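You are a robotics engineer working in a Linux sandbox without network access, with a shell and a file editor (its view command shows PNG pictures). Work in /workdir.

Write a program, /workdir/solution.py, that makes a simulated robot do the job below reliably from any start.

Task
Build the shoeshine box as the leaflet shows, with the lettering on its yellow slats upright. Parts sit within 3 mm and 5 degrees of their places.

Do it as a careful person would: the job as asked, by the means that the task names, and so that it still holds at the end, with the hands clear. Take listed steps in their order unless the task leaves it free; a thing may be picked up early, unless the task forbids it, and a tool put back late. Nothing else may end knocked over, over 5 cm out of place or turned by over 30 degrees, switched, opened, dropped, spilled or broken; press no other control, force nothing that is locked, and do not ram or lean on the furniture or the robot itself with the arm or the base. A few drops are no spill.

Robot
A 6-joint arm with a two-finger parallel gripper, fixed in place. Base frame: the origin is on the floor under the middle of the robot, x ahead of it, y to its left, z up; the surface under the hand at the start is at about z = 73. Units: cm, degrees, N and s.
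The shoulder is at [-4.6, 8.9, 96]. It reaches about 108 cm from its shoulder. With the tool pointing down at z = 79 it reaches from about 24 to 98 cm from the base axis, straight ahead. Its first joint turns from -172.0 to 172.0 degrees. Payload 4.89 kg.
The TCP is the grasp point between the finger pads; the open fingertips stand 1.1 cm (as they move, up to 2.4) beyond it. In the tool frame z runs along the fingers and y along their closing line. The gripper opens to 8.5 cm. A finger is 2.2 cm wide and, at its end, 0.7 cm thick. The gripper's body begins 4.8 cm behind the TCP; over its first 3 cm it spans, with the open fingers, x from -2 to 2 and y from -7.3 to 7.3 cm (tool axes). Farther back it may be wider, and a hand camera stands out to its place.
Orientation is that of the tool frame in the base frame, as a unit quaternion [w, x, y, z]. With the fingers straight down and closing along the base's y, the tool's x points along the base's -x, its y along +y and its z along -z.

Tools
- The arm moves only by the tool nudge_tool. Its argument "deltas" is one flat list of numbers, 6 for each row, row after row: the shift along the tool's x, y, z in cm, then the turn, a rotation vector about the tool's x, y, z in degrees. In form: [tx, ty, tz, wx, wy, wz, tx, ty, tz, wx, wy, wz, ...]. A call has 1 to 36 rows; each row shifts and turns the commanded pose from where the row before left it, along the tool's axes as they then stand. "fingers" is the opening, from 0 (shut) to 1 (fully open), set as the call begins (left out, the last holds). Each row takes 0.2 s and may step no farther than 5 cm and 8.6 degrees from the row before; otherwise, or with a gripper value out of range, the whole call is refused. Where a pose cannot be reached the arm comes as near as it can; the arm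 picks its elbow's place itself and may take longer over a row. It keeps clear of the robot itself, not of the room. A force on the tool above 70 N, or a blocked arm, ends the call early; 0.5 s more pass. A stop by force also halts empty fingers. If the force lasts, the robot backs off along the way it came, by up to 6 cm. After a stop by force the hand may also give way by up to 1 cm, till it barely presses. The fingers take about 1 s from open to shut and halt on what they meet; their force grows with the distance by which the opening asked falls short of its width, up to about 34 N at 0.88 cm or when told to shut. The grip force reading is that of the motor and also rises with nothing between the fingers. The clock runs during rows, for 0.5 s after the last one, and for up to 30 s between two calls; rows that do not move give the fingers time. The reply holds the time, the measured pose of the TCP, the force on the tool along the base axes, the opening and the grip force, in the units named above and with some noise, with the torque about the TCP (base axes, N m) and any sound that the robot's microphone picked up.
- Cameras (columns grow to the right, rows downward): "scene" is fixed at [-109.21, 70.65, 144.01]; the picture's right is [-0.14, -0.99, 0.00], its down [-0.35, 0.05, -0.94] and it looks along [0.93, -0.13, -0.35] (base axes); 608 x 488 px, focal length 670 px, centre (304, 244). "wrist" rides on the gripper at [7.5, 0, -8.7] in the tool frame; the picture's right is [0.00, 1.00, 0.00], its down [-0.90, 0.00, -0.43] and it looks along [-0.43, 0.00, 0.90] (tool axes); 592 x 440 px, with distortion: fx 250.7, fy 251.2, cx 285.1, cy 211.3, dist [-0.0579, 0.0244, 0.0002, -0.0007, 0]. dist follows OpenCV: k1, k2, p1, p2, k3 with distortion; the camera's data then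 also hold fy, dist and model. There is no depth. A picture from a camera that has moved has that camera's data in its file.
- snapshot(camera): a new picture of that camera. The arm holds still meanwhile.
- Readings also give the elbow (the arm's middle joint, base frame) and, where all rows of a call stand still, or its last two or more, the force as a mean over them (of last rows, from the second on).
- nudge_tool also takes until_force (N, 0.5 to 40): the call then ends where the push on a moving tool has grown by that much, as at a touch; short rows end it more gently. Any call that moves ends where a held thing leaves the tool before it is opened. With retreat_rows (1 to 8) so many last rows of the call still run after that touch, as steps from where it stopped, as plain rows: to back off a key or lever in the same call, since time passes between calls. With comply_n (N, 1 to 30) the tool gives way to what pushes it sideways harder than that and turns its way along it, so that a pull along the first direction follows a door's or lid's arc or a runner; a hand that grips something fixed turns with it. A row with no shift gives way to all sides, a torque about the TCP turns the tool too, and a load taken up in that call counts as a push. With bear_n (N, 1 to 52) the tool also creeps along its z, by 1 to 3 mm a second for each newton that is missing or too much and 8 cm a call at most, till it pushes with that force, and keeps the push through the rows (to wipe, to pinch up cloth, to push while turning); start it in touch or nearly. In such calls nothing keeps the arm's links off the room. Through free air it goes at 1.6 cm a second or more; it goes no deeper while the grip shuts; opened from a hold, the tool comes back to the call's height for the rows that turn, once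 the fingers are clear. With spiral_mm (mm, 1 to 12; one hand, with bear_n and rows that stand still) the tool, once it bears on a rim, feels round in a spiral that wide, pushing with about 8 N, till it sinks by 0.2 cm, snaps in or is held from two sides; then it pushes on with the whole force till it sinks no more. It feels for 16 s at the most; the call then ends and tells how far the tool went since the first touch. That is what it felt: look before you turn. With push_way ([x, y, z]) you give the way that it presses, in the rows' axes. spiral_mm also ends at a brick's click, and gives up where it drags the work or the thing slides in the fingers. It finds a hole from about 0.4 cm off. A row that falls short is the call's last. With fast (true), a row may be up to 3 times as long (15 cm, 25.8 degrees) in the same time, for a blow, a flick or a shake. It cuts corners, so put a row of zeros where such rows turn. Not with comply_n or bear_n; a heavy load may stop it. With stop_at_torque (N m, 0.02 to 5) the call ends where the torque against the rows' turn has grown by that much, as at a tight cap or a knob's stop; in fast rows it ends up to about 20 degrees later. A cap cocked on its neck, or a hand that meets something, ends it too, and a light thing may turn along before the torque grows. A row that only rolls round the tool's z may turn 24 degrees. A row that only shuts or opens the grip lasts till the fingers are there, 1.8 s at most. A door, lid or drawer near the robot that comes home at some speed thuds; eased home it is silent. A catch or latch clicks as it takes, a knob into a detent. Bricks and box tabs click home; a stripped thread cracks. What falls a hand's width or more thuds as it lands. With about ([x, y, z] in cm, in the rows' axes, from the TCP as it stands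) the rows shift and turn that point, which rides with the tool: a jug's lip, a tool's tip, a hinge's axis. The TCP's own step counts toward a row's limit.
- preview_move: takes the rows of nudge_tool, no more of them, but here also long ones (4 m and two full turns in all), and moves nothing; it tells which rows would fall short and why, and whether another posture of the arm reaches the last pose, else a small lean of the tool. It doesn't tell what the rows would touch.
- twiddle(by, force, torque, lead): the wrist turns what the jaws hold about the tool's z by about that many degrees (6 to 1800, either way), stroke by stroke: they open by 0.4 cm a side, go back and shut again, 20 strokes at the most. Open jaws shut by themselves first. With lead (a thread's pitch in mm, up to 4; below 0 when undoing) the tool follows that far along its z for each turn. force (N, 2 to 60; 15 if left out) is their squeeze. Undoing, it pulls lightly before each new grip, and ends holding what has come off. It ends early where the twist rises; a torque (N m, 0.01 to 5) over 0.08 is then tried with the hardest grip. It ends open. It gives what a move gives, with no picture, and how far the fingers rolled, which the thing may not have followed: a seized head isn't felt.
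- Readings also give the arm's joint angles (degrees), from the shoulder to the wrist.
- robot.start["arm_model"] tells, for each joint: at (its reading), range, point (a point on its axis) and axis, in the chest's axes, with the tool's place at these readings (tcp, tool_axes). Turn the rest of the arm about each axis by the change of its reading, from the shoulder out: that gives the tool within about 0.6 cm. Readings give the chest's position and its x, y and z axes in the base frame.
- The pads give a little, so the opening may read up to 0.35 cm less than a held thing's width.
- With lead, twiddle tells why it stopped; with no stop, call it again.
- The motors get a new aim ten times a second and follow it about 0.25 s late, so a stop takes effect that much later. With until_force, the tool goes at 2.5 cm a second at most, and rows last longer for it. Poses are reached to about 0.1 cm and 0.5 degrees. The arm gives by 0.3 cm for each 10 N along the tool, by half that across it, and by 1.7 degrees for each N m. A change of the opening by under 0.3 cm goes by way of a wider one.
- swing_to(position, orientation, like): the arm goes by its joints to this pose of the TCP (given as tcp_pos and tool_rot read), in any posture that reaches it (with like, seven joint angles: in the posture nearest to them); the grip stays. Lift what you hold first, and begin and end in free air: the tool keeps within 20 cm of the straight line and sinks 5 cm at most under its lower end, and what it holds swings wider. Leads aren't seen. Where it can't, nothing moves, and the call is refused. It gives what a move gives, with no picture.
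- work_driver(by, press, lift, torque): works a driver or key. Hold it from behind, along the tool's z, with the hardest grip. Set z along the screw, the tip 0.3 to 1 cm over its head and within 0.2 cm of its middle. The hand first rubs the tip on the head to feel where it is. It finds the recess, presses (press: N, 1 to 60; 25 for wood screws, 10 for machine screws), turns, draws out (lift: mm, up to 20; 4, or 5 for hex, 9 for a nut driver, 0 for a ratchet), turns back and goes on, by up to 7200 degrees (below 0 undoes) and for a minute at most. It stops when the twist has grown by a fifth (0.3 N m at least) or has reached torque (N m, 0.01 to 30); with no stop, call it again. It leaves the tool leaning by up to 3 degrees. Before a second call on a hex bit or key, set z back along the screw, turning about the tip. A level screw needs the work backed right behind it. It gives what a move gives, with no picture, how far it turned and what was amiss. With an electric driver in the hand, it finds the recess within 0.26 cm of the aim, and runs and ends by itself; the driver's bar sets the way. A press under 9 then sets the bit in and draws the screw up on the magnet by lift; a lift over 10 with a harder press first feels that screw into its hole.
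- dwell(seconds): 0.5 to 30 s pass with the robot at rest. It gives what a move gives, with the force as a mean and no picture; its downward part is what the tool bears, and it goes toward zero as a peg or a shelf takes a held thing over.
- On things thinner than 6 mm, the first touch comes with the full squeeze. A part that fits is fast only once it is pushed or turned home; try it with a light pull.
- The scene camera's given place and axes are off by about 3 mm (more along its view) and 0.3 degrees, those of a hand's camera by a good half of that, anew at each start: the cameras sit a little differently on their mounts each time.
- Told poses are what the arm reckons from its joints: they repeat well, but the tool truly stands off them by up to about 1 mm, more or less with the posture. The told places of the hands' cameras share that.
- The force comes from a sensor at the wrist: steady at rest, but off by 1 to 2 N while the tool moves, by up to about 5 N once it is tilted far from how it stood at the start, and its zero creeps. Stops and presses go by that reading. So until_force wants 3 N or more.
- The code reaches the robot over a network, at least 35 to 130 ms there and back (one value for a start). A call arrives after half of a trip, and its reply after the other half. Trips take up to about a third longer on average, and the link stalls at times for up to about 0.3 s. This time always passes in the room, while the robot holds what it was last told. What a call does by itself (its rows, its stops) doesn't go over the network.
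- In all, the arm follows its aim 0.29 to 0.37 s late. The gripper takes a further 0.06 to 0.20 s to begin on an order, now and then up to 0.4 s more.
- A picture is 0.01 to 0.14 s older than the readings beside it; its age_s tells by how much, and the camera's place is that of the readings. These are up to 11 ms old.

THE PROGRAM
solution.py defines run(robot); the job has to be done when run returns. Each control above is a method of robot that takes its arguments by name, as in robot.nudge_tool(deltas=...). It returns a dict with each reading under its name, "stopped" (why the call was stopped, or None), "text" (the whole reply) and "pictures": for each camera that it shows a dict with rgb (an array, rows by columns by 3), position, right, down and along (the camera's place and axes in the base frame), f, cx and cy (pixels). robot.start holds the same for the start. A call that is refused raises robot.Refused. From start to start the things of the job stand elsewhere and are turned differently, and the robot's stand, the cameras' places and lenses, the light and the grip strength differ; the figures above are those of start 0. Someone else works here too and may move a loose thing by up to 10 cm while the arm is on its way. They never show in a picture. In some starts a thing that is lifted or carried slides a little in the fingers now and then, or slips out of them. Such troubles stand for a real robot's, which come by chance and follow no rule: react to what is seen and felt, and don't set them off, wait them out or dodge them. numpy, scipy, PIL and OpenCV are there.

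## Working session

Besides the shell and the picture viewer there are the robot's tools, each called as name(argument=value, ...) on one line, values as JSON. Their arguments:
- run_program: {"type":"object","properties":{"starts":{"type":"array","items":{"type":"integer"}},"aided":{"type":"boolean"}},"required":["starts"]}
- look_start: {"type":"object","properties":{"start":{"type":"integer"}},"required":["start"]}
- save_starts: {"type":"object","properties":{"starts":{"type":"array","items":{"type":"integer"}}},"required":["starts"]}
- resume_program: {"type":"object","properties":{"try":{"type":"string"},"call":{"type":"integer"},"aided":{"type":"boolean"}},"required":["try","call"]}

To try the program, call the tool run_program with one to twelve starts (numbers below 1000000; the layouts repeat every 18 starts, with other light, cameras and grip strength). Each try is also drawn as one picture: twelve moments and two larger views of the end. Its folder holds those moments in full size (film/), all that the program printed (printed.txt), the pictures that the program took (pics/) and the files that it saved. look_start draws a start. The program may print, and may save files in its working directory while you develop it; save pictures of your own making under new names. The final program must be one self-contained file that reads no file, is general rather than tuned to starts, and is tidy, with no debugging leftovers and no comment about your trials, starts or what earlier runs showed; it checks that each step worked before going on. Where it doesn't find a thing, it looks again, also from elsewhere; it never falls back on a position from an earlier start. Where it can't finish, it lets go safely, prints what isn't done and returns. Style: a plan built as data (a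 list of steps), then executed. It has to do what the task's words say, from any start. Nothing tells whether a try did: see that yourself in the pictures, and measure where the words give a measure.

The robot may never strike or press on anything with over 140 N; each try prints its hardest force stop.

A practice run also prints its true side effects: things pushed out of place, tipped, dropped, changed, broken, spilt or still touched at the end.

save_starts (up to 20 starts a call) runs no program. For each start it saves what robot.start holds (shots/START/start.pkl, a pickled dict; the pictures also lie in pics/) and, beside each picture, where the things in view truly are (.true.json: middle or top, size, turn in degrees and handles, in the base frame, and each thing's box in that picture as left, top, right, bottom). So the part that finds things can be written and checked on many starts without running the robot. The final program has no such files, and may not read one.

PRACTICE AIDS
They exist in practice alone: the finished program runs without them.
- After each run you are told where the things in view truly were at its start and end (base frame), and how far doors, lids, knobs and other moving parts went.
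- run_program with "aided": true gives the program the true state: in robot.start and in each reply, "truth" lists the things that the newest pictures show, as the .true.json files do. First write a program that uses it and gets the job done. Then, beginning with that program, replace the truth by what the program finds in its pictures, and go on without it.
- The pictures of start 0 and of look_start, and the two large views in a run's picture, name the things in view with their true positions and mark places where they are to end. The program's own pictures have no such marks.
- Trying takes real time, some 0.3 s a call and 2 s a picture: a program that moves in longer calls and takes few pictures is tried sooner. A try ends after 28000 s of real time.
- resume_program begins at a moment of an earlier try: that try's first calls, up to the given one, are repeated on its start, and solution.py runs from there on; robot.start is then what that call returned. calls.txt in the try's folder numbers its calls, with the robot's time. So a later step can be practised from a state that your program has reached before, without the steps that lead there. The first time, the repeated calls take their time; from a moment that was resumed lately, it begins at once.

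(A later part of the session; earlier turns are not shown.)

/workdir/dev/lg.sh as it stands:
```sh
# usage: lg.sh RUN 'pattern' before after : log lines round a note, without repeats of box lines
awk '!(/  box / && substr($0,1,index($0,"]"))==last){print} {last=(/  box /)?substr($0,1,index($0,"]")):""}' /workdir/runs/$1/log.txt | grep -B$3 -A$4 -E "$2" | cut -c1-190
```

```bash
cd /workdir && python3 dev/show.py 017_start54 406 420 442 445 && cp v/show.png v/a.png; awk '$1>=405 && $1<=420' runs/017_start54/moves.txt | cut -c1-200;  awk '$1>=283 && $1<=296' runs/017_start62/moves.txt | cut -c1-200; awk '$1>=240 && $1<=253' runs/017_start58/moves.txt | cut -c1-200
```

```text
405 801.8 6 {'until_force': 9.0} [53.92, 37.39, 93.52] [-0.2, 0.3, -0.1] [-0.03, -0.03, 0.01] 0.61 
408 804.7 7 {'until_force': 6.0} [53.92, 37.42, 90.92] [0.1, 0.0, 0.7] [0.01, 0.0, 0.01] 0.61 
409 805.8 2 {} [53.92, 37.42, 90.94] [0.1, 0.1, 0.3] [-0.01, 0.01, 0.02] 0.61 
410 807.0 2 {} [53.82, 37.45, 90.94] [0.2, -0.1, 0.3] [0.01, 0.01, 0.0] 0.61 
411 808.3 3 {} [53.82, 37.45, 90.93] [0.22, -0.05, 0.29] [0.0, 0.02, 0.0] 0.61 
412 816.2 36 {'until_force': 9.0} [53.95, 37.53, 84.07] [3.1, 2.2, 7.1] [-0.1, 0.13, 0.02] 0.61 
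413 817.4 2 {'until_force': 9.0} [54.02, 37.59, 83.81] [6.2, 4.1, 9.6] [-0.04, 0.04, 0.04] 0.61 
414 818.7 3 {} [54.0, 37.55, 83.75] [5.99, 3.73, 8.87] [-0.08, 0.08, 0.0] 0.61 
415 820.6 6 {} [54.04, 37.61, 83.6] [6.65, 3.78, 9.92] [-0.07, 0.04, 0.03] 0.61 
416 822.6 6 {} [54.06, 37.6, 83.57] [5.77, 4.43, 13.87] [-0.04, -0.09, 0.0] 0.61 
417 823.7 2 {} [54.01, 37.56, 83.59] [5.3, 4.0, 8.0] [0.08, -0.13, -0.01] 0.61 
418 825.4 1 {'fingers': 0.18} [54.02, 37.57, 83.61] [0.27, 0.21, 0.88] [0.02, 0.01, 0.01] 1.48 
419 827.2 5 {} [53.79, 37.42, 89.12] [0.3, -0.2, 0.8] [0.03, 0.04, 0.01] 1.48 
285 544.9 7 {'until_force': 6.0} [49.75, 48.73, 90.95] [-0.4, 0.4, -0.5] [-0.04, -0.07, 0.0] 0.59 
286 546.0 2 {} [49.63, 48.73, 90.95] [-0.9, 0.8, -0.5] [-0.08, -0.12, 0.0] 0.59 
287 547.4 3 {} [49.63, 48.73, 90.95] [-0.78, 0.62, -0.46] [-0.08, -0.1, 0.01] 0.59 
288 555.3 36 {'until_force': 9.0} [49.67, 48.77, 83.89] [1.5, 3.3, 4.1] [-0.18, -0.02, 0.02] 0.59 
289 556.4 2 {'until_force': 9.0} [49.74, 48.86, 83.68] [2.7, 4.9, 6.2] [-0.1, -0.11, 0.01] 0.59 
290 557.7 3 {} [49.74, 48.86, 83.67] [2.79, 4.91, 5.92] [-0.07, -0.1, 0.03] 0.59 
291 559.7 6 {} [49.76, 48.85, 83.65] [1.87, 5.13, 9.4] [-0.07, -0.08, 0.0] 0.59 
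292 561.6 6 {} [49.75, 48.84, 83.55] [0.3, 2.27, 13.45] [-0.09, -0.08, 0.01] 0.59 
293 562.7 2 {} [49.75, 48.82, 83.56] [2.2, 5.1, 8.3] [-0.03, -0.11, 0.0] 0.59 
294 564.9 1 {'fingers': 0.18} [49.75, 48.83, 83.58] [-0.65, 0.99, 0.01] [-0.12, -0.08, 0.0] 1.48 
295 566.8 6 {} [49.62, 48.72, 89.16] [-0.8, 0.6, -0.4] [-0.08, -0.11, -0.01] 1.48 
240 448.9 6 {'until_force': 9.0} [31.51, 30.26, 93.69] [0.2, 0.5, -0.3] [-0.08, 0.02, 0.0] 0.59 
243 451.4 7 {'until_force': 6.0} [31.54, 30.29, 91.08] [-0.3, 0.1, -0.1] [-0.03, -0.03, 0.01] 0.59 
244 452.5 2 {} [31.44, 30.3, 90.97] [-0.1, 0.3, -0.6] [-0.06, -0.01, 0.0] 0.59 
245 453.7 3 {} [31.45, 30.3, 90.98] [-0.09, 0.15, -0.56] [0.06, -0.03, 0.01] 0.59 
246 461.6 36 {'until_force': 9.0} [31.58, 30.22, 83.99] [2.1, -2.7, 4.9] [0.17, 0.19, 0.03] 0.59 
247 462.6 2 {'until_force': 9.0} [31.64, 30.15, 83.72] [3.5, -4.5, 8.6] [0.05, 0.19, 0.06] 0.59 
248 463.8 3 {} [31.64, 30.15, 83.72] [3.28, -4.28, 8.55] [0.04, 0.19, 0.04] 0.59 
249 465.6 6 {} [31.64, 30.15, 83.69] [2.52, -4.52, 16.0] [0.04, 0.09, 0.03] 0.59 
250 466.6 2 {} [31.62, 30.15, 83.71] [3.3, -3.5, 8.4] [0.04, 0.0, 0.0] 0.59 
251 468.1 1 {'fingers': 0.18} [31.62, 30.13, 83.72] [0.33, 0.04, 0.24] [-0.07, 0.05, 0.0] 1.48 
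252 469.7 5 {} [31.42, 30.25, 89.49] [0.4, 0.1, -0.5] [-0.02, 0.07, 0.0] 1.48 
```

View /workdir/v/a.png

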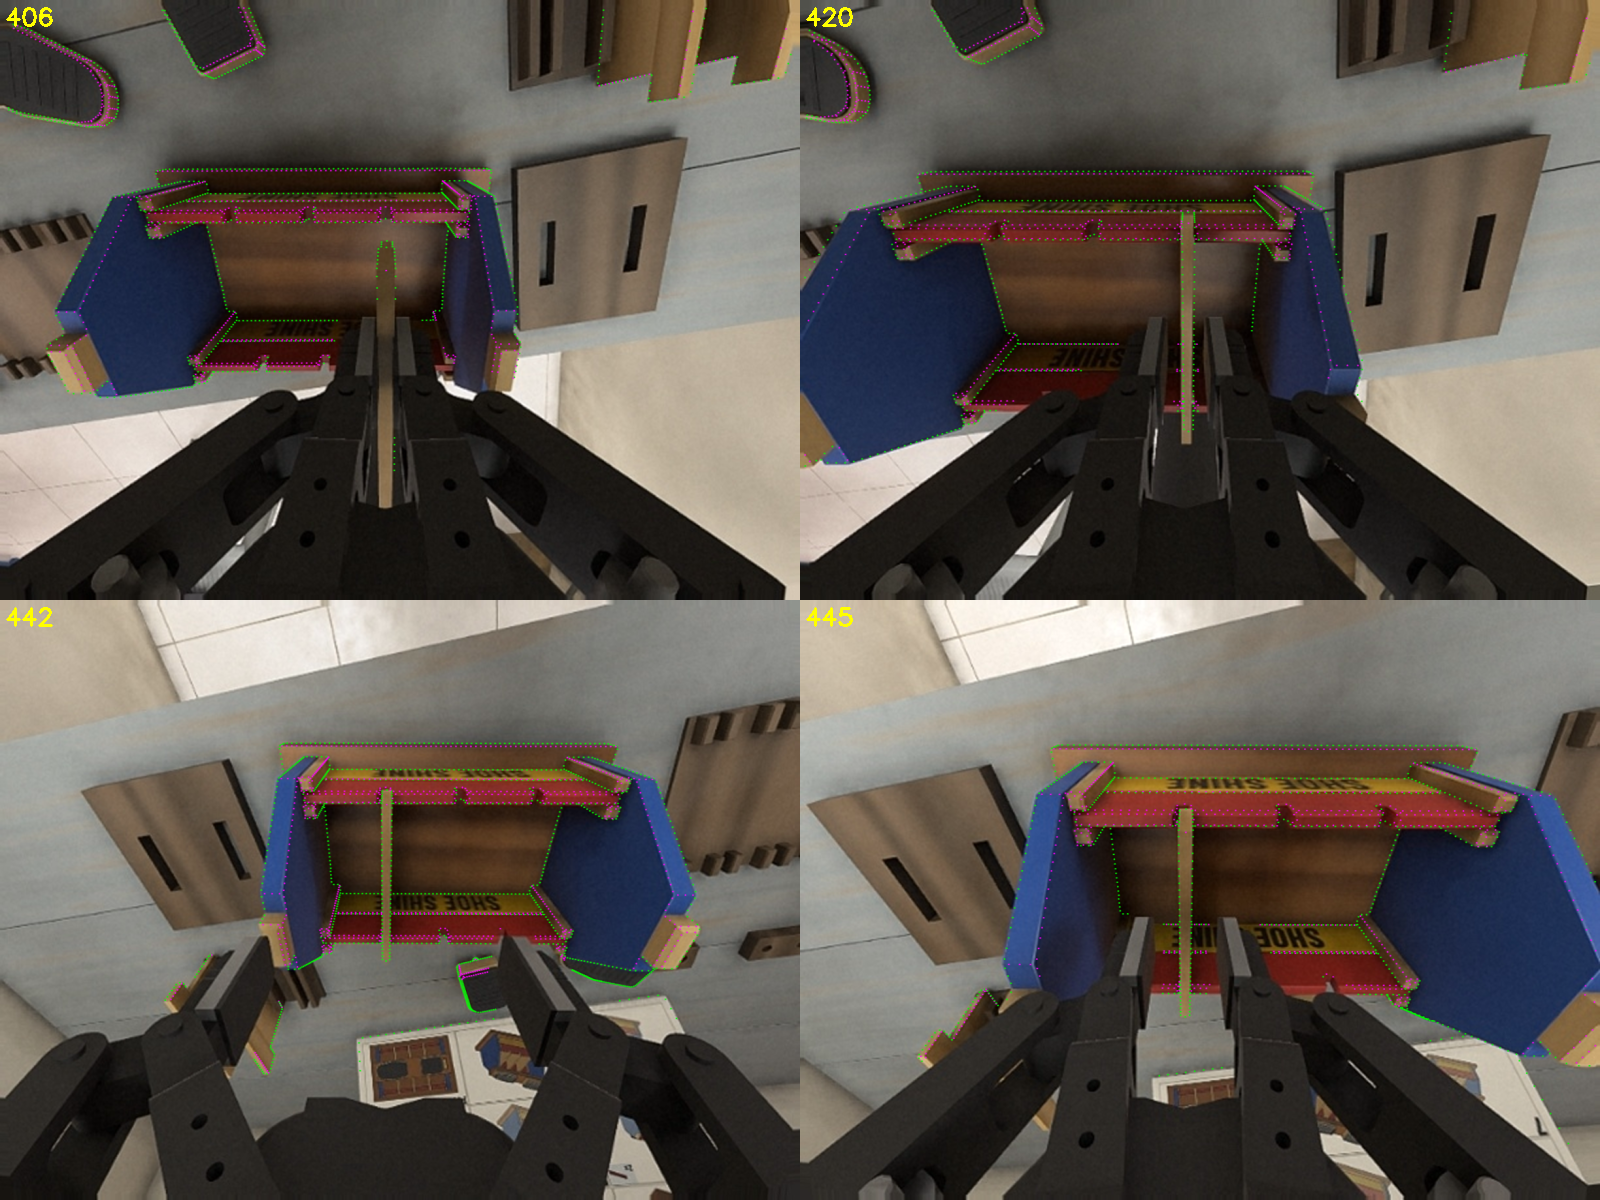

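```bash
cd /workdir && python3 dev/show.py 017_start59 632 635 672 710 && cp v/show.png v/a.png; awk '$1>=633 && $1<=639 || $1>=670 && $1<=676' runs/017_start59/moves.txt | cut -c1-200; grep -E "sole tread JOB|STOP|closed" runs/017_start59/log.txt | tail -32 | cut -c1-170; head -12 runs/017_start59/log.txt | cut -c1-170
```

```text
633 1273.2 1 {'fingers': np.float64(0.93)} [47.12, 67.1, 86.78] [-0.37, 1.18, 0.41] [-0.16, -0.05, -0.02] 7.96 
634 1274.5 3 {} [47.46, 65.53, 81.16] [-1.2, 0.4, 1.1] [-0.02, -0.13, 0.01] 7.96 
636 1277.0 9 {'until_force': 6.0} [47.84, 64.55, 77.22] [-1.2, 0.4, -0.1] [-0.06, -0.17, 0.03] 7.96 
637 1278.4 5 {'until_force': 4.0} [47.84, 64.4, 76.91] [-0.7, 0.8, 1.2] [-0.12, -0.04, -0.01] 7.96 stopped in row 4: the force on the tool chang
638 1279.5 2 {} [47.84, 64.41, 77.03] [-1.2, 0.5, 0.2] [-0.08, -0.12, -0.01] 7.96 
639 1281.3 6 {} [47.34, 65.93, 82.83] [-0.9, 0.5, -0.1] [-0.08, -0.12, -0.03] 7.96 
670 1344.1 1 {'fingers': np.float64(0.91)} [46.67, 68.77, 86.51] [-1.78, 0.95, 0.34] [-0.14, -0.21, 0.05] 7.72 
671 1345.3 3 {} [47.15, 66.54, 81.0] [-1.5, 1.5, 0.8] [-0.16, -0.15, 0.03] 7.72 
673 1347.9 9 {'until_force': 6.0} [47.66, 65.04, 77.41] [-2.5, 3.1, 4.7] [0.0, -0.09, 0.03] 7.75 
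674 1349.1 5 {'until_force': 4.0} [47.64, 65.07, 77.39] [-1.9, 1.5, 2.9] [-0.06, -0.11, 0.02] 7.75 stopped in row 3: the force on the tool chang
675 1350.2 2 {} [47.64, 65.06, 77.44] [-1.6, 0.4, 0.8] [-0.07, -0.19, 0.05] 7.72 
676 1352.0 6 {} [46.88, 67.27, 82.94] [-1.2, 1.3, -0.3] [-0.19, -0.13, -0.01] 7.72 
[349]   closed 0.6 [ 0.39 -0.14  1.11] [ 0.03 -0.01  0.09]
[390]   closed 5.59 [ 0.58 -0.16  1.2 ] [-0.05 -0.   -0.01]
[445] STOP  stopped in row 11: the force on the tool changed b [15.33, 77.22, 76.17] [0.7, 0.5, 0.1]
[469]   closed 5.59 [ 0.25 -0.13  1.34] [-0.    0.02  0.03]
[517] STOP  stopped in row 11: the force on the tool changed b [14.96, 76.98, 75.12] [0.0, -0.4, 2.2]
[542]   closed 5.59 [0.48 0.39 3.54] [ 0.03 -0.1  -0.07]
[557] STOP  stopped in row 7: the force on the tool changed by [56.14, 45.8, 92.02] [0.1, -0.1, 0.6]
[568] STOP  stopped in row 5: the held thing left the tool; th [56.13, 45.73, 93.97] [0.0, 0.2, 0.0]
[590]   closed 5.59 [-0.41 -0.12  1.46] [ 0.02 -0.03  0.14]
[591] STOP  stopped in row 8: the held thing left the tool; th [55.75, 45.11, 96.15] [0.5, 0.0, 0.0]
[611]   closed 7.41 [-0.17 -0.05  1.43] [-0.04 -0.03  0.03]
[629] sole tread JOB insert sole tread [47.8 63.6 74.2] tilt 24 cost 1.0 w 5.7 7.9 slant 16 0s
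[637] STOP  stopped in row 4: the force on the tool changed by [47.84, 64.4, 76.91] [-0.7, 0.8, 1.2]
[648] sole tread JOB park sole tread [47.7 63.6 74.4] tilt 23 cost 1.0 w 5.7 7.9 slant 15 0s
[655] STOP  stopped in row 5: the force on the tool changed by [48.0, 64.51, 76.91] [-0.8, 0.2, 0.7]
[666] sole tread JOB insert sole tread [47.9 63.7 74.3] tilt 23 cost 0.8 w 5.7 7.7 slant 23 0s
[674] STOP  stopped in row 3: the force on the tool changed by [47.64, 65.07, 77.39] [-1.9, 1.5, 2.9]
[685] sole tread JOB insert sole tread [47.7 63.7 74.3] tilt 23 cost 1.8 w 5.7 7.9 slant 15 0s
[695] STOP  stopped in row 2: the held thing left the tool; th [47.87, 64.62, 77.8] [-3.0, -0.1, 6.9]
[696]   closed 7.96 [-1.19  0.55  1.52] [-0.13 -0.05 -1.31]
[706] sole tread JOB insert sole tread [47.7 65.3 74.2] tilt 23 cost 4.8 w 5.7 6.4 slant 26 0s
[715] STOP  stopped in row 3: the force on the tool changed by [48.11, 66.94, 77.7] [-1.5, 1.7, 0.6]
[726] sole tread JOB insert sole tread [47.6 65.3 74.3] tilt 23 cost 4.8 w 5.7 6.4 slant 25 0s
[733] STOP  stopped in row 4: the force on the tool changed by [48.31, 67.1, 77.69] [-0.7, 2.4, 1.2]
[744] sole tread JOB insert sole tread [47.8 65.4 74.3] tilt 23 cost 2.8 w 5.7 7.7 slant 25 0s
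[753] STOP  stopped in row 3: the force on the tool changed by [48.1, 66.94, 77.59] [-1.1, 0.5, 1.1]
[764] sole tread JOB insert sole tread [47.6 65.3 74.4] tilt 22 cost 1.0 w 5.7 6.9 slant 22 0s
[771] STOP  stopped in row 9: the force on the tool changed by [47.43, 66.67, 77.48] [-1.3, 0.2, 2.2]
[782] sole tread JOB insert sole tread [47.5 65.3 74.4] tilt 22 cost 4.0 w 5.7 6.4 slant 25 0s
[791] STOP  stopped in row 3: the force on the tool changed by [48.06, 66.91, 77.69] [-0.9, 1.5, 1.1]
[802] sole tread JOB insert sole tread [47.6 65.3 74.4] tilt 22 cost 1.0 w 5.7 6.9 slant 22 0s
[809] STOP  stopped in row 9: the force on the tool changed by [47.58, 66.78, 77.48] [-0.6, 1.2, 1.3]
[23] survey 14 [(array([-0.05,  0.13, -0.17]), array([-0.13, -0.02,  0.16])), (array([-0.45, -0.03, -0.18]), array([-0.26, -0.03,  0.05]))]
[23] first end panel JOB park sole tread [49.7 70.7 74.2] tilt 24 cost 5.0 w 5.7 8.2 slant 6 6s
[26]   confirm sole tread [(0.73, 186)] [-0.02 -0.02  0.05] [ 0.1 -0.4 -0.1]
[29]   confirm sole tread [(0.63, 183)] [-0.01  0.03  0.03] [ 0.  -0.1 -0.2]
[33]   closed 5.64 [0.03 0.13 2.44] [-0.11 -0.04 -0.14]
[36]   load [(0.58, 138), (0.71, 52)] [0.   0.   0.05] [ 0.4 -0.3 -0.6] bite 0.36
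[36]   set_down
[40]   load [(0.58, 138), (0.85, 33)] [-0.1  -0.01 -0.06] [-0.1 -0.1  0. ] bite 0.43
[44] STOP  stopped in row 11: the force on the tool changed b [48.71, 62.81, 76.16] [1.4, 0.1, 0.8]
[46] TRUTH sole tread [47.8, 63.6, 74.2] -164.0 23 off [-0.21  0.59 -0.58]
[48]   confirm sole tread [(0.17, 186)] [-0.07  0.3   0.02] [ 0.4 -1.6  0.2]
[57]   found sole tread [47.8 63.6 74.2] -164 up [-0.    0.4   0.92] 0.72
```

View /workdir/v/a.png

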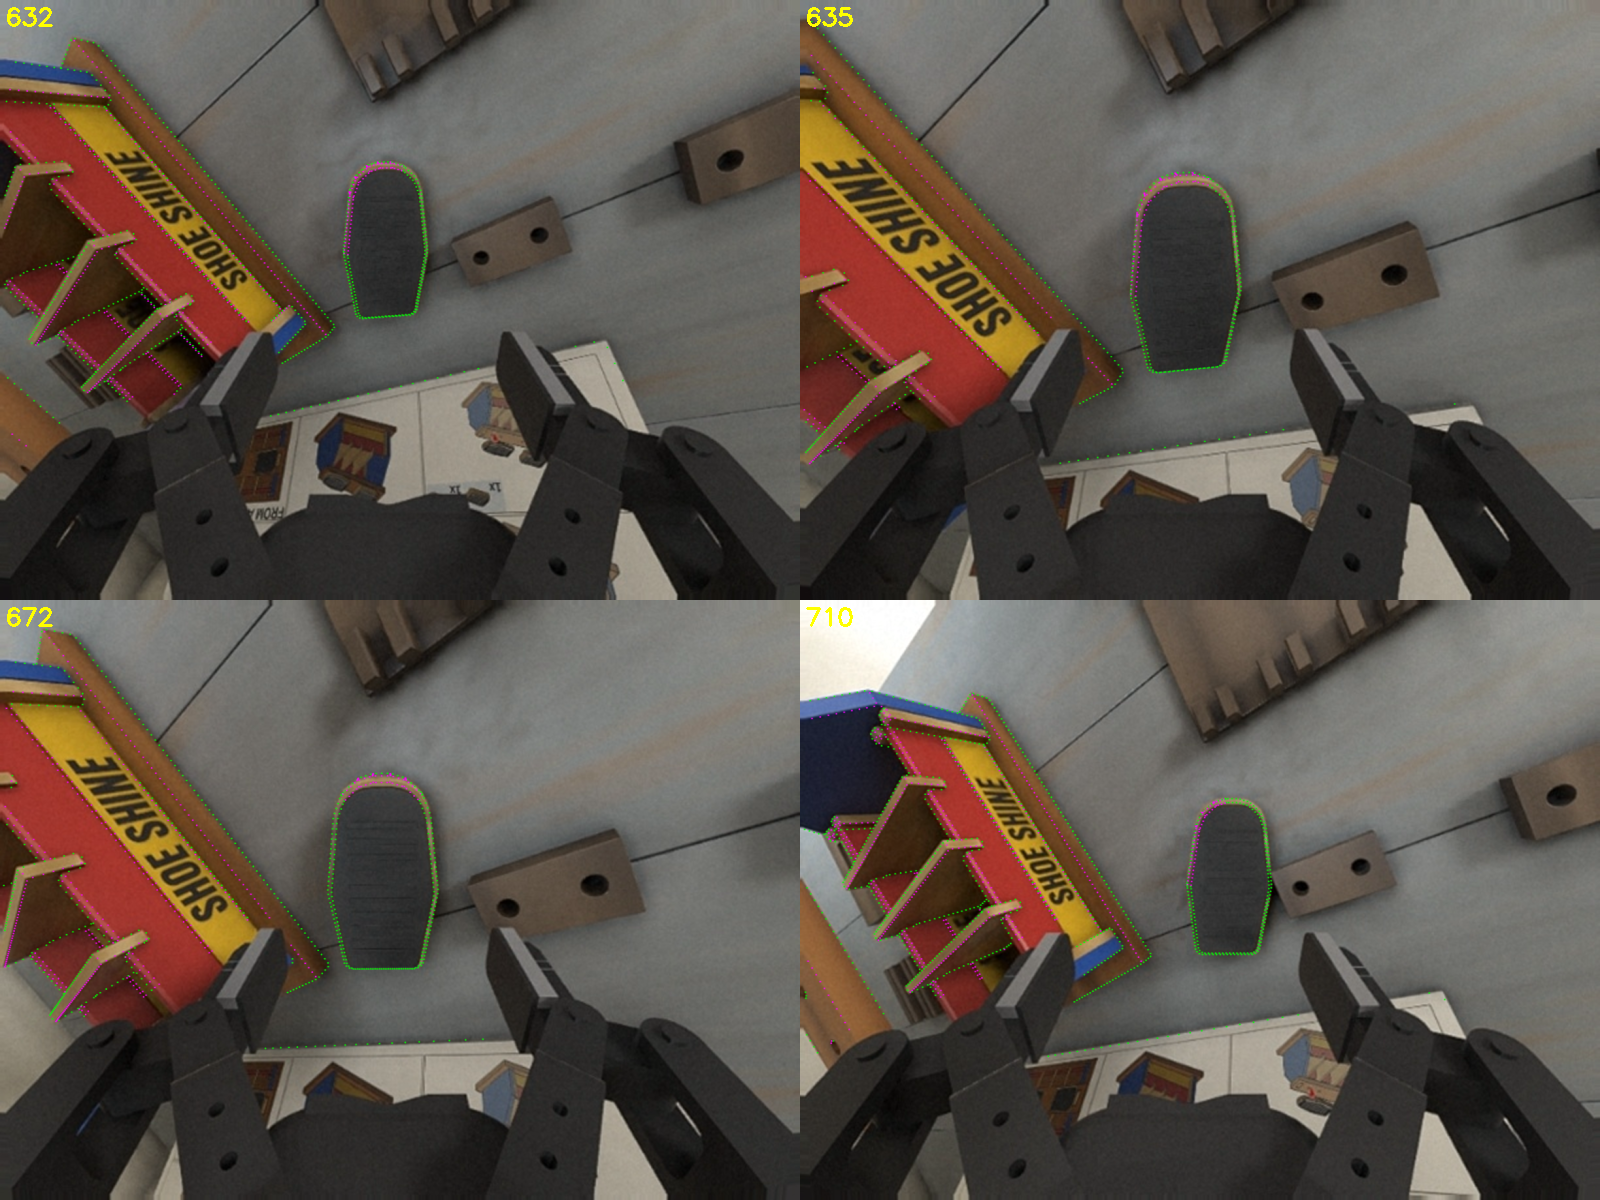

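```bash
cd /workdir && grep -H -B1 -A1 "left the tool" runs/01[2-7]_*/log.txt | cut -c1-175 | grep -v "^--" | sed 's/runs.//; s/.log.txt//' | head -70
```

```text
012_start19-[144] TRUTH notched slat [9.3, 65.5, 75.2] 45.0 0 off [-0.25 -0.2  -4.08]
012_start19:[145] EXTRA {'stopped in row 1': 'the held thing left the tool; the commanded pose is now the measured one'} stopped in row 1: the held thing left the
012_start19-[145] NOTE first notched slat the arm was stopped
012_start20-[317]   width 5.73 [ 0.54 -0.48  0.53] [-0.01  0.06 -0.04]
012_start20:[318] EXTRA {'stopped in row 5': 'the held thing left the tool; the commanded pose is now the measured one'} stopped in row 5: the held thing left the
012_start20-[318] TRUTH sole tread [42.6, 75.6, 75.5] -49.0 42 off [ 0.35  1.5  -2.99]
012_start28-[138] TRUTH notched slat [19.6, 55.3, 75.2] 45.0 0 off [-0.17 -0.15 -4.12]
012_start28:[139] EXTRA {'stopped in row 1': 'the held thing left the tool; the commanded pose is now the measured one'} stopped in row 1: the held thing left the
012_start28-[139] NOTE first notched slat the arm was stopped
012_start29-[179] TRUTH notched slat [19.9, 55.0, 75.2] 45.0 0 off [-0.13 -0.16 -4.17]
012_start29:[180] EXTRA {'stopped in row 1': 'the held thing left the tool; the commanded pose is now the measured one'} stopped in row 1: the held thing left the
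012_start29-[180] NOTE second notched slat the arm was stopped
014_start28-[65]   closed 1.19 [ 0.2  -0.16  0.2 ] [-0.08  0.04 -0.  ]
014_start28:[66] STOP  stopped in row 8: the held thing left the tool; th [58.44, 11.86, 93.31] [0.4, -0.2, -0.7]
014_start28-[67] NOTE second end panel: the end panel slipped out of the fingers
015_start37-[340]   closed 5.6 [-0.67  0.23  0.58] [-0.    0.06  0.02]
015_start37:[341] STOP  stopped in row 8: the held thing left the tool; th [0.39, 76.46, 81.99] [-0.7, 0.7, -0.7]
015_start37-[342] NOTE top board: the top board slipped out of the fingers
015_start42-[269]   closed 0.59 [-0.15  0.03  0.13] [ 0.04 -0.03 -0.05]
015_start42:[270] STOP  stopped in row 8: the held thing left the tool; th [74.63, 32.73, 88.5] [0.3, -0.4, -0.4]
015_start42-[270] TRUTH divider [73.6, 31.6, 77.6] -45.0 0 off [-2.19  4.68 -0.01]
015_start42-[587]   closed 5.73 [-0.12  0.11  0.31] [ 0.01  0.03 -0.06]
015_start42:[588] STOP  stopped in row 8: the held thing left the tool; th [40.64, 82.27, 82.36] [0.0, -0.1, -0.3]
015_start42-[589] NOTE sole tread: the sole tread slipped out of the fingers
015_start42-[612]   load [(0.66, 146), (0.82, 63)] [-0.    0.07  0.02] [ 0.1 -0.5  0.5] bite 0.8
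015_start42:[613] STOP {'heard': 'thud'} stopped in row 10: the held thing left the tool; t [39.65, 78.17, 98.37] [-1.1, 1.0, -1.7]
015_start42-[613] TRUTH sole tread [39.4, 80.5, 74.2] -53.0 0 off [ -0.37   2.74 -22.19]
017_start54-[545]   closed 5.6 [-0.09  0.07  1.03] [-0.04  0.09 -0.08]
017_start54:[546] STOP  stopped in row 8: the held thing left the tool; th [20.25, 73.31, 82.05] [-0.2, 0.4, 0.5]
017_start54-[547] NOTE top board: the top board slipped out of the fingers
017_start55-[207]   closed 0.81 [-1.57  1.17  0.6 ] [ 0.01  0.1  -0.05]
017_start55:[208] STOP  stopped in row 8: the held thing left the tool; th [10.91, 66.99, 82.21] [-0.2, -0.1, 0.5]
017_start55-[209] NOTE second notched slat: the notched slat slipped out of the fingers
017_start59-[567]   box 0.47 166.0 [-0.01 -0.03 -0.  ] [ 0.  -0.   0.1]
017_start59:[568] STOP  stopped in row 5: the held thing left the tool; th [56.13, 45.73, 93.97] [0.0, 0.2, 0.0]
017_start59-[568] TRUTH top board [55.8, 45.1, 89.4] -126.0 3 off [-0.26 -0.62 -2.6 ]
017_start59-[590]   closed 5.59 [-0.41 -0.12  1.46] [ 0.02 -0.03  0.14]
017_start59:[591] STOP  stopped in row 8: the held thing left the tool; th [55.75, 45.11, 96.15] [0.5, 0.0, 0.0]
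017_start59-[591] TRUTH divider [56.1, 45.3, 78.7] -126.0 3 off [ 0.16 -0.21 -0.01]
017_start59-[694] TRUTH sole tread [47.7, 65.1, 74.2] -162.0 22 off [ 0.05  1.46 -0.17]
017_start59:[695] STOP  stopped in row 2: the held thing left the tool; th [47.87, 64.62, 77.8] [-3.0, -0.1, 6.9]
017_start59-[695] TRUTH sole tread [47.8, 64.6, 74.2] -162.0 9 off [ 0.15  0.96 -0.17]
017_start60-[533]   load [(0.5, 147), (0.77, 86)] [-0.08 -0.01  0.13] [-1.9  0.2  0.2] bite 0.73
017_start60:[534] STOP {'heard': 'thud'} stopped in row 17: the held thing left the tool; t [43.23, 64.75, 98.87] [0.4, 0.9, 0.7]
017_start60-[534] TRUTH sole tread [44.5, 70.7, 74.2] -33.0 23 off [  1.39   6.35 -22.58]
017_start61-[75] STOP  stopped in row 5: the force on the tool changed by [8.74, 69.98, 75.76] [1.0, 0.1, 1.1]
017_start61:[78] STOP  stopped in row 1: the held thing left the tool; th [8.74, 70.12, 76.22] [-0.6, -0.2, 1.1]
017_start61-[79]   closed 4.72 [ 0.   -0.22  0.67] [ 0.19 -0.1  -0.69]
017_start65-[272]   load [(0.51, 35), (0.89, 95)] [-0.   -0.01  0.13] [-0.3  0.2 -0.5] bite 1.56
017_start65:[273] STOP {'heard': 'thud'} stopped in row 20: the held thing left the tool; t [67.33, 29.1, 102.76] [-0.4, 0.4, 0.5]
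017_start65-[273] TRUTH divider [66.0, 23.7, 76.1] 153.0 96 off [-9.61  3.59 -1.54]
```

```bash
cd /workdir && sh dev/lg.sh 017_start65 'slipped out' 10 22; python3 dev/show.py 017_start65 | tail -c 900
```

```text
[251]   press -0.02 [-1.59 -0.17 16.24] [0.   0.12 0.04]
[256]   sits first divider True [(0.89, 94), (0.83, 30)] [0.05 0.02 0.01] [-0.2  0.1 -0. ]
[256] second divider JOB insert divider [72.2 23.5 77.6] tilt 1 cost 2.3 w 0.6 2.6 slant 1 1s
[262]   confirm divider [(0.83, 82)] [-0.    0.02  0.02] [-0.1  0.1  0.1]
[265]   confirm divider [(0.85, 82)] [0.   0.   0.01] [ 0.1  0.  -0. ]
[269]   closed 0.6 [0.68 0.05 0.95] [ 0.03 -0.03 -0.02]
[272]   load [(0.51, 35), (0.89, 95)] [-0.   -0.01  0.13] [-0.3  0.2 -0.5] bite 1.56
[273] STOP {'heard': 'thud'} stopped in row 20: the held thing left the tool; t [67.33, 29.1, 102.76] [-0.4, 0.4, 0.5]
[273] TRUTH divider [66.0, 23.7, 76.1] 153.0 96 off [-9.61  3.59 -1.54]
[274] TRUTH divider [65.9, 23.7, 75.8] -135.0 95 off [-9.71  3.59 -1.84]
[274] NOTE second divider: the divider slipped out of the fingers
[274]   let_go
[284]   found divider [65.8 23.7 75.7] -137 up [ 0.99  0.06 -0.1 ] 0.88
[284] second divider JOB insert divider [75.6 20.1 77.6] tilt 0 cost 2.3 w 0.6 2.6 slant 0 1s
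[288]   confirm divider [(0.85, 82)] [ 0.    0.   -0.01] [-0.  -0.1  0.1]
[291]   confirm divider [(0.85, 82)] [-0.02 -0.    0.01] [ 0.1 -0.1  0. ]
[295]   closed 0.6 [ 0.52 -0.43  0.77] [-0.13 -0.02  0.03]
[298]   load [(0.38, 38), (0.87, 95)] [-0.01 -0.01  0.11] [-0.2 -0.3 -0.3] bite 1.6
[300] TRUTH divider [49.9, 35.2, 97.6] -148.0 4 off [ 0.07 -0.17 -0.3 ]
[304]   load [(0.44, 36), (0.89, 88)] [0.19 0.01 0.33] [0.2 3.7 0.2] bite 1.47
[314]   press -0.03 [ 0.08 -1.69 15.15] [0.11 0.22 0.04]
[319]   sits second divider True [(0.89, 93), (0.88, 56)] [0.02 0.16 0.06] [-0.1  0.3 -0.4]
[319] NOTE third divider: no part can be taken to its seat
[319]   let_go
[329] NOTE third divider: no part can be taken to its seat
[329]   let_go
[338] NOTE third divider: no part can be taken to its seat
[338]   let_go
[347] NOTE third divider: no part can be taken to its seat
[347]   let_go
[356] NOTE third divider: no part can be taken to its seat
[356]   let_go
[365] NOTE third divider: no part can be taken to its seat
(160, 'w'), (166, 'w'), (167, 's'), (172, 'w'), (173, 's'), (190, 'w'), (191, 's'), (195, 'w'), (198, 'w'), (204, 'w'), (205, 's'), (208, 'w'), (209, 's'), (222, 'w'), (223, 's'), (228, 'w'), (231, 'w'), (237, 'w'), (238, 's'), (242, 'w'), (243, 's'), (255, 'w'), (256, 's'), (262, 'w'), (265, 'w'), (271, 'w'), (272, 's'), (278, 'w'), (280, 'w'), (282, 'w'), (284, 'w'), (288, 'w'), (291, 'w'), (297, 'w'), (298, 's'), (303, 'w'), (304, 's'), (318, 'w'), (319, 's'), (323, 'w'), (325, 'w'), (327, 'w'), (329, 'w'), (332, 'w'), (334, 'w'), (336, 'w'), (338, 'w'), (341, 'w'), (343, 'w'), (345, 'w'), (347, 'w'), (350, 'w'), (352, 'w'), (354, 'w'), (356, 'w'), (359, 'w'), (361, 'w'), (363, 'w'), (365, 'w'), (368, 'w'), (370, 'w'), (372, 'w'), (374, 'w'), (377, 'w'), (379, 'w'), (381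, 'w'), (383, 'w'), (386, 'w'), (388, 'w'), (390, 'w'), (392, 'w'), (394, 'w'), (396, 'w'), (398, 'w'), (400, 'w')]
```

```bash
cd /workdir && echo == 54; awk -F'[][]' '$2<=175' runs/017_start54/log.txt | cut -c1-180; echo == 56; sh dev/lg.sh 017_start56 'cannot reach' 6 14; echo == 55; sh dev/lg.sh 017_start55 'not in its place' 7 14; echo == 61;  awk -F'[][]' '$2<=125' runs/017_start61/log.txt | cut -c1-180
```

```text
== 54
[23] survey 14 [(array([-0.04,  0.07, -0.3 ]), array([ 0.07, -0.01, -0.07])), (array([ 0.1 , -0.13, -0.44]), array([ 0.06, -0.21, -0.19]))]
[23] first end panel JOB lean yellow slat [35.7 51.1 73.4] tilt 90 cost 1.8 w 3.5 4.7 slant 0 2s
[26]   confirm yellow slat [(0.94, 124)] [-0.01 -0.02 -0.03] [-0.1  0.1  0. ]
[29]   confirm yellow slat [(0.94, 98)] [ 0.01 -0.02  0.02] [ 0.1 -0.1 -0. ]
[33]   closed 3.48 [0.07 0.08 0.26] [ 0.02 -0.01  0.  ]
[36]   load [(0.84, 39), (0.92, 86)] [0.02 0.01 0.06] [0.5 0.2 0.1] bite 0.63
[36]   stand_up
[39]   load [(0.66, 38), (0.88, 67)] [-0.07  0.    0.11] [ 0.6 -0.3  0.3] bite 0.48
[43] TRUTH yellow slat [39.7, 52.2, 74.1] 35.0 61 off [-0.25  0.36 -0.53]
[48]   confirm yellow slat [(0.35, 80)] [-0.08 -0.1   0.15] [ 2.5  2.3 -0.6]
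[48] NOTE first end panel: the yellow slat is not where it was
[48]   let_go
[58]   found yellow slat [39.7 52.1 73.8] -145 up [-0.   -0.94  0.33] 0.81
[58] first end panel JOB lean yellow slat [39.7 52.1 73.8] tilt 71 cost 4.8 w 3.5 4.9 slant 11 0s
[61]   confirm yellow slat [(0.85, 82)] [0.04 0.07 0.06] [-0.   0.   0.1]
[64]   confirm yellow slat [(0.85, 56)] [-0.02  0.    0.04] [-0.   0.2 -0. ]
[67] TRUTH yellow slat [39.4, 52.7, 74.4] 35.0 48 off [-0.31  0.58  0.51]
[69] TRUTH yellow slat [39.8, 52.5, 74.1] 37.0 61 off [0.09 0.38 0.21]
[69]   closed 4.84 [-0.35  1.28  0.95] [-0.17 -0.02 -1.7 ]
[69] NOTE first end panel: the fingers missed the yellow slat
[69]   let_go
[79]   found yellow slat [39.8 52.5 74.1] -143 up [-0.   -0.88  0.48] 0.84
[79] first end panel JOB lean yellow slat [39.8 52.5 74.1] tilt 62 cost 1.8 w 3.5 4.9 slant 20 0s
[82]   confirm yellow slat [(0.92, 123)] [-0.08  0.08 -0.  ] [ 0.2  0.2 -0.1]
[85]   confirm yellow slat [(0.93, 125)] [-0.02  0.02  0.01] [ 0.1 -0.1  0. ]
[88] TRUTH yellow slat [39.4, 53.1, 74.1] 36.0 60 off [-0.27  0.52  0.01]
[90] TRUTH yellow slat [39.4, 53.2, 73.4] 37.0 90 off [-0.27  0.62 -0.69]
[90]   closed 4.93 [ 0.01  2.34 -0.79] [ 0.04  0.59 -0.8 ]
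[90] NOTE first end panel: the fingers missed the yellow slat
[90]   let_go
[100]   found yellow slat [39.3 53.3 73.7] 37 up [0.   0.97 0.25] 0.87
[100] first end panel JOB lean yellow slat [39.3 53.3 73.7] tilt 76 cost 3.4 w 3.5 4.9 slant 6 1s
[104]   confirm yellow slat [(0.86, 124)] [-0.01 -0.02 -0.02] [0.4 0.2 0.1]
[107]   confirm yellow slat [(0.88, 92)] [ 0.01  0.02 -0.02] [-0.   0.2 -0.1]
[110] TRUTH yellow slat [40.0, 52.4, 73.4] 35.0 90 off [ 0.69 -0.86 -0.23]
[112]   closed 4.87 [-0.16  0.64  0.06] [-0.05 -0.06 -0.51]
[112] NOTE first end panel: the fingers missed the yellow slat
[112]   let_go
[122]   found yellow slat [40.  52.4 73.6] -145 up [-0.   -1.   -0.04] 0.78
[122] first end panel JOB lean yellow slat [40.  52.4 73.6] tilt 88 cost 2.7 w 3.5 4.7 slant 2 1s
[125]   confirm yellow slat [(0.9, 50)] [-0.1  -0.01 -0.04] [-0.3  0.4  0. ]
[128]   confirm yellow slat [(0.88, 47)] [ 0.01  0.   -0.  ] [-0.1 -0.   0. ]
[132]   closed 3.48 [-0.3  -0.59  0.57] [ 0.13 -0.04 -0.05]
[135]   load [(0.88, 52), (0.91, 96)] [ 0.06 -0.01  0.13] [ 2.  -0.6  0.1] bite 0.57
[135]   stand_up
[138]   load [(0.82, 51), (0.88, 96)] [-0.01  0.02 -0.  ] [ 0.8 -0.1 -0.3] bite 0.59
[144] TRUTH yellow slat [40.0, 52.1, 74.2] 35.0 58 off [-0.01  0.3  -0.45]
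[150]   confirm yellow slat [(0.92, 82)] [-0.05  0.26 -0.11] [ 2.   1.7 -0.3]
[152] TRUTH yellow slat [40.7, 51.2, 74.8] 35.0 10 off [ 0.73 -0.86  0.65]
[155]   confirm yellow slat [(0.89, 71)] [ 0.12 -0.07  0.02] [7.9 5.  0.1]
[155] first end panel JOB park yellow slat [40.5 51.1 74.8] tilt 9 cost 1.6 w 0.8 2.8 slant 9 1s
[159]   confirm yellow slat [(0.94, 108)] [ 0.08 -0.    0.  ] [-0.2  0.4 -0.3]
[162]   confirm yellow slat [(0.94, 108)] [0.02 0.   0.  ] [-0.   0.1 -0. ]
[166]   closed 0.81 [ 0.19 -1.53  0.68] [ 0.08  0.07 -0.13]
[169]   load [(0.89, 48), (0.94, 109)] [ 0.02 -0.01  0.01] [-0.2  0.2 -0.1] bite 1.12
[169]   set_down
[173]   load [(0.88, 49), (0.87, 49)] [ 0.05 -0.01  0.01] [-0.3 -0.2  0.1] bite 1.11
== 56
[302]   sits first divider True [(0.9, 82), (0.53, 26)] [ 0.07 -0.01  0.06] [ 0.1  0.  -0. ]
[302] second divider JOB insert divider [72.3 37.5 77.7] tilt 1 cost 1.8 w 0.6 2.6 slant 11 1s
[307]   confirm divider [(0.91, 70)] [ 0.02 -0.01  0.02] [0.1 0.  0.4]
[310]   confirm divider [(0.89, 70)] [-0.02  0.01  0.01] [-0.  -0.1 -0.2]
[314]   closed 0.6 [-0.94  2.13 -0.22] [ 0.06 -0.02 -0.06]
[317]   load [(0.8, 35), (0.84, 59)] [-0.05 -0.    0.02] [-0.   0.3 -0.1] bite 2.31
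[317] NOTE second divider: the divider cannot reach its seat as it is held
[317]   let_go
[317]   set_down
[323] STOP  stopped in row 10: the force on the tool changed b [70.88, 36.27, 82.14] [-0.3, 0.2, -0.1]
[327]   confirm divider [(0.91, 70)] [-0.01 -0.05  0.04] [ 0.4 -0.2  0.1]
[336] second divider JOB insert divider [72.3 37.5 77.7] tilt 1 cost 2.3 w 0.6 2.6 slant 1 1s
[340]   confirm divider [(0.85, 84)] [ 0.05  0.03 -0.  ] [ 0.   0.3 -0.1]
[343]   confirm divider [(0.83, 82)] [-0.    0.02  0.01] [-0. -0.  0.]
[347]   closed 0.6 [-0.85  0.57  0.08] [ 0.03 -0.06 -0.01]
[350]   load [(0.39, 35), (0.8, 54)] [-0.07  0.    0.11] [0.  0.1 0. ] bite 1.58
[354]   load [(0.7, 40), (0.84, 77)] [-0.02  0.    0.01] [ 0.1  0.4 -0.1] bite 1.6
[361] STOP  stopped in row 3: the force on the tool changed by [38.72, 50.62, 83.63] [-0.2, 0.5, 0.5]
[364]   press -0.01 [-1.28 -1.29 11.07] [-0.09  0.01  0.01]
[369]   sits second divider True [(0.91, 82), (0.52, 15)] [ 0.05 -0.03  0.05] [ 0.3 -0.2  0.1]
[369] third divider JOB insert divider [75.8 34.1 77.7] tilt 1 cost 0.0 w 0.6 2.6 slant 1 0s
== 55
[457]   inspect
[467]   sits first end panel True [(0.85, 105), (0.57, 76), (0.67, 84), (0.49, 52), (0.57, 91)] [ 0.04  0.   -0.03] [-0.2  0.2  0.3]
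[467]   sits second end panel True [(0.64, 82), (0.29, 48), (0.81, 92), (0.66, 75), (0.86, 83)] [ 0.02 -0.02 -0.04] [-0.  -0.3 -0.1]
[467]   sits first yellow slat True [(0.04, 26), (0.0, 0), (0.0, 0), (0.88, 48), (0.0, 0)] [-0.01 -0.05 -0.1 ] [ 0.8 -0.5  0.2]
[467]   sits second yellow slat True [(0.0, 0), (0.73, 48), (0.02, 25), (0.08, 19), (0.0, 0)] [ 0.01  0.05 -0.01] [-1.2  0.5 -0. ]
[467]   sits first notched slat True [(0.74, 85), (0.37, 36), (0.2, 17), (0.78, 103), (0.14, 12)] [-0.03 -0.07  0.01] [-0.1 -0.  -0.4]
[467]   sits second notched slat False [(0.07, 21), (0.9, 100), (0.68, 84), (0.15, 36), (0.11, 18)] [-0.08 -0.13  0.33] [-1.3  0.7  0. ]
[467] NOTE second notched slat: it is not in its place
[467]   sits first divider True [(0.59, 47), (0.9, 64), (0.59, 38), (0.71, 59), (0.59, 28)] [-0.12 -0.08  0.03] [-0.1  0.2 -0.3]
[467]   sits second divider True [(0.75, 34), (0.6, 70), (0.56, 48), (0.87, 57), (0.3, 16)] [-0.09  0.06  0.03] [-0.1  0.  -0.3]
[467]   sits third divider True [(0.63, 38), (0.77, 67), (0.6, 40), (0.75, 58), (0.61, 22)] [-0.14 -0.04  0.02] [ 0.1  1.  -0.3]
[467]   sits top board True [(0.78, 98), (0.89, 53), (0.8, 92), (0.87, 57), (0.82, 131)] [ 0.03 -0.02  0.01] [-0.1 -0.1  0.1]
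[467]   sits heel tread True [(0.6, 121), (0.9, 84), (0.41, 27), (0.47, 45), (0.45, 105)] [-0.01 -0.01  0.01] [0.  0.9 0.6]
[467]   sits sole tread True [(0.43, 12), (0.54, 53), (0.72, 159), (0.74, 75), (0.55, 128)] [ 0.    0.02 -0.03] [-0.8  0.3 -0.5]
[475]   found notched slat [33.8 41.4 79.9] 166 up [-0.    0.01  1.  ] 0.77
[475]   inspect
[484]   sits first end panel True [(0.82, 105), (0.59, 74), (0.63, 75), (0.57, 54), (0.56, 90)] [ 0.03  0.   -0.03] [-0.2  0.2  0.4]
[484]   sits second end panel True [(0.68, 81), (0.3, 50), (0.82, 99), (0.49, 81), (0.87, 83)] [ 0.02 -0.02 -0.03] [-0.1 -0.3 -0. ]
[484]   sits first yellow slat True [(0.03, 26), (0.0, 0), (0.0, 0), (0.88, 48), (0.0, 0)] [-0.01 -0.04 -0.08] [ 0.8 -0.5  0.2]
[484]   sits second yellow slat True [(0.0, 0), (0.73, 48), (0.04, 26), (0.01, 4), (0.0, 0)] [ 0.01  0.03 -0.01] [-1.3  0.3 -0.1]
[484]   sits first notched slat True [(0.72, 70), (0.23, 33), (0.22, 15), (0.83, 100), (0.1, 11)] [-0.09 -0.04  0.  ] [ 0.8  0.2 -0.6]
[484]   sits first divider True [(0.64, 46), (0.89, 57), (0.64, 36), (0.73, 59), (0.6, 27)] [-0.14 -0.08  0.03] [-0.2  0.4 -0.2]
== 61
[23] survey 14 [(array([-0.18,  0.19, -0.19]), array([-0.03,  0.14, -0.12])), (array([0.06, 0.01, 0.29]), array([ 0.18, -0.03, -0.25]))]
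[23] first end panel JOB park top board [ 6.2 73.5 75.6] tilt 15 cost 0.8 w 5.6 7.6 slant 15 4s
[27]   confirm top board [(0.68, 209)] [-0.04  0.04 -0.29] [-0. -0. -0.]
[27]   loose notched slat False [(0.85, 81)] [-0.08 -0.03 -0.2 ] [-2.  -1.5  0.2]
[30]   confirm top board [(0.66, 178)] [ 0.06 -0.02 -0.24] [-0.1  0.2 -0. ]
[34]   closed 5.76 [-0.02  0.13  4.08] [ 0.02 -0.03 -0.07]
[35] TRUTH notched slat [5.8, 67.0, 73.4] 45.0 90 off [-0.15  0.02 -0.73]
[37]   load [(0.64, 81), (0.89, 104)] [-0.04  0.06 -0.03] [14.8  0.3 -0.4] bite 1.17
[37]   set_down
[42]   load [(0.69, 86), (0.89, 99)] [-0.08 -0.02  0.02] [0.7 0.3 0. ] bite 1.15
[48] STOP  stopped in row 11: the force on the tool changed b [58.25, 51.02, 75.69] [1.0, -0.4, 1.1]
[50] TRUTH top board [58.3, 51.0, 73.7] 149.0 0 off [-0.17 -0.02 -0.54]
[52]   confirm top board [(0.79, 197)] [-0.08 -0.08 -0.26] [ 3.4 -1.8 -0.6]
[52] first end panel JOB lean notched slat [ 6.  67.  74.1] tilt 60 cost 3.4 w 3.5 4.4 slant 22 0s
[57]   confirm notched slat [(0.28, 139)] [ 0.13 -0.05 -0.12] [ 0.5 -0.4  0.5]
[57] NOTE first end panel: the notched slat is not where it was
[57]   let_go
[66]   found notched slat [ 6.  67.  73.4] -135 up [-0.    1.   -0.03] 0.77
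[66] first end panel JOB lean notched slat [ 6.  67.  73.4] tilt 88 cost 0.6 w 3.5 4.7 slant 2 0s
[70]   confirm notched slat [(0.83, 141)] [ 0.02 -0.   -0.04] [ 0.2  0.  -0.2]
[73]   confirm notched slat [(0.79, 133)] [-0.04 -0.01  0.02] [-0.   0.1 -0.1]
[75] STOP  stopped in row 5: the force on the tool changed by [8.74, 69.98, 75.76] [1.0, 0.1, 1.1]
[78] STOP  stopped in row 1: the held thing left the tool; th [8.74, 70.12, 76.22] [-0.6, -0.2, 1.1]
[79]   closed 4.72 [ 0.   -0.22  0.67] [ 0.19 -0.1  -0.69]
[79] NOTE first end panel: the fingers missed the notched slat
[79]   let_go
[89]   found notched slat [ 5.8 67.3 73.4] -135 up [-0.  1.  0.] 0.82
[89] first end panel JOB lean notched slat [ 5.8 67.3 73.4] tilt 90 cost 3.0 w 3.5 4.7 slant 0 0s
[92]   confirm notched slat [(0.9, 138)] [-0.   -0.02 -0.02] [-0.5  0.3  0.1]
[95]   confirm notched slat [(0.87, 95)] [-0.    0.01  0.  ] [ 0.  -0.1 -0. ]
[99]   closed 3.47 [-0.04 -0.57  0.58] [-0.06 -0.06  0.04]
[102]   load [(0.84, 32), (0.91, 73)] [ 0.02 -0.   -0.07] [ 0.3 -0.1 -0.1] bite 0.74
[102]   stand_up
[107]   load [(0.72, 31), (0.86, 86)] [ 0.06 -0.    0.03] [-0.2  0.  -0.8] bite 0.72
[114] TRUTH notched slat [34.9, 48.9, 74.2] 145.0 57 off [-0.11  0.13 -0.3 ]
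[120]   confirm notched slat [(0.87, 89)] [ 0.09  0.14 -0.01] [ 0.5 -0.3 -0.1]
[122] TRUTH notched slat [34.4, 48.2, 74.7] 145.0 0 off [-0.67 -0.66  0.46]
[125]   confirm notched slat [(0.89, 77)] [-0.01  0.07  0.02] [-0.4  0.2  0.2]
[125] first end panel JOB insert end panel [46.5 23.8 81.3] tilt 0 cost 0.0 w 1.2 3.2 slant 0 2s
```

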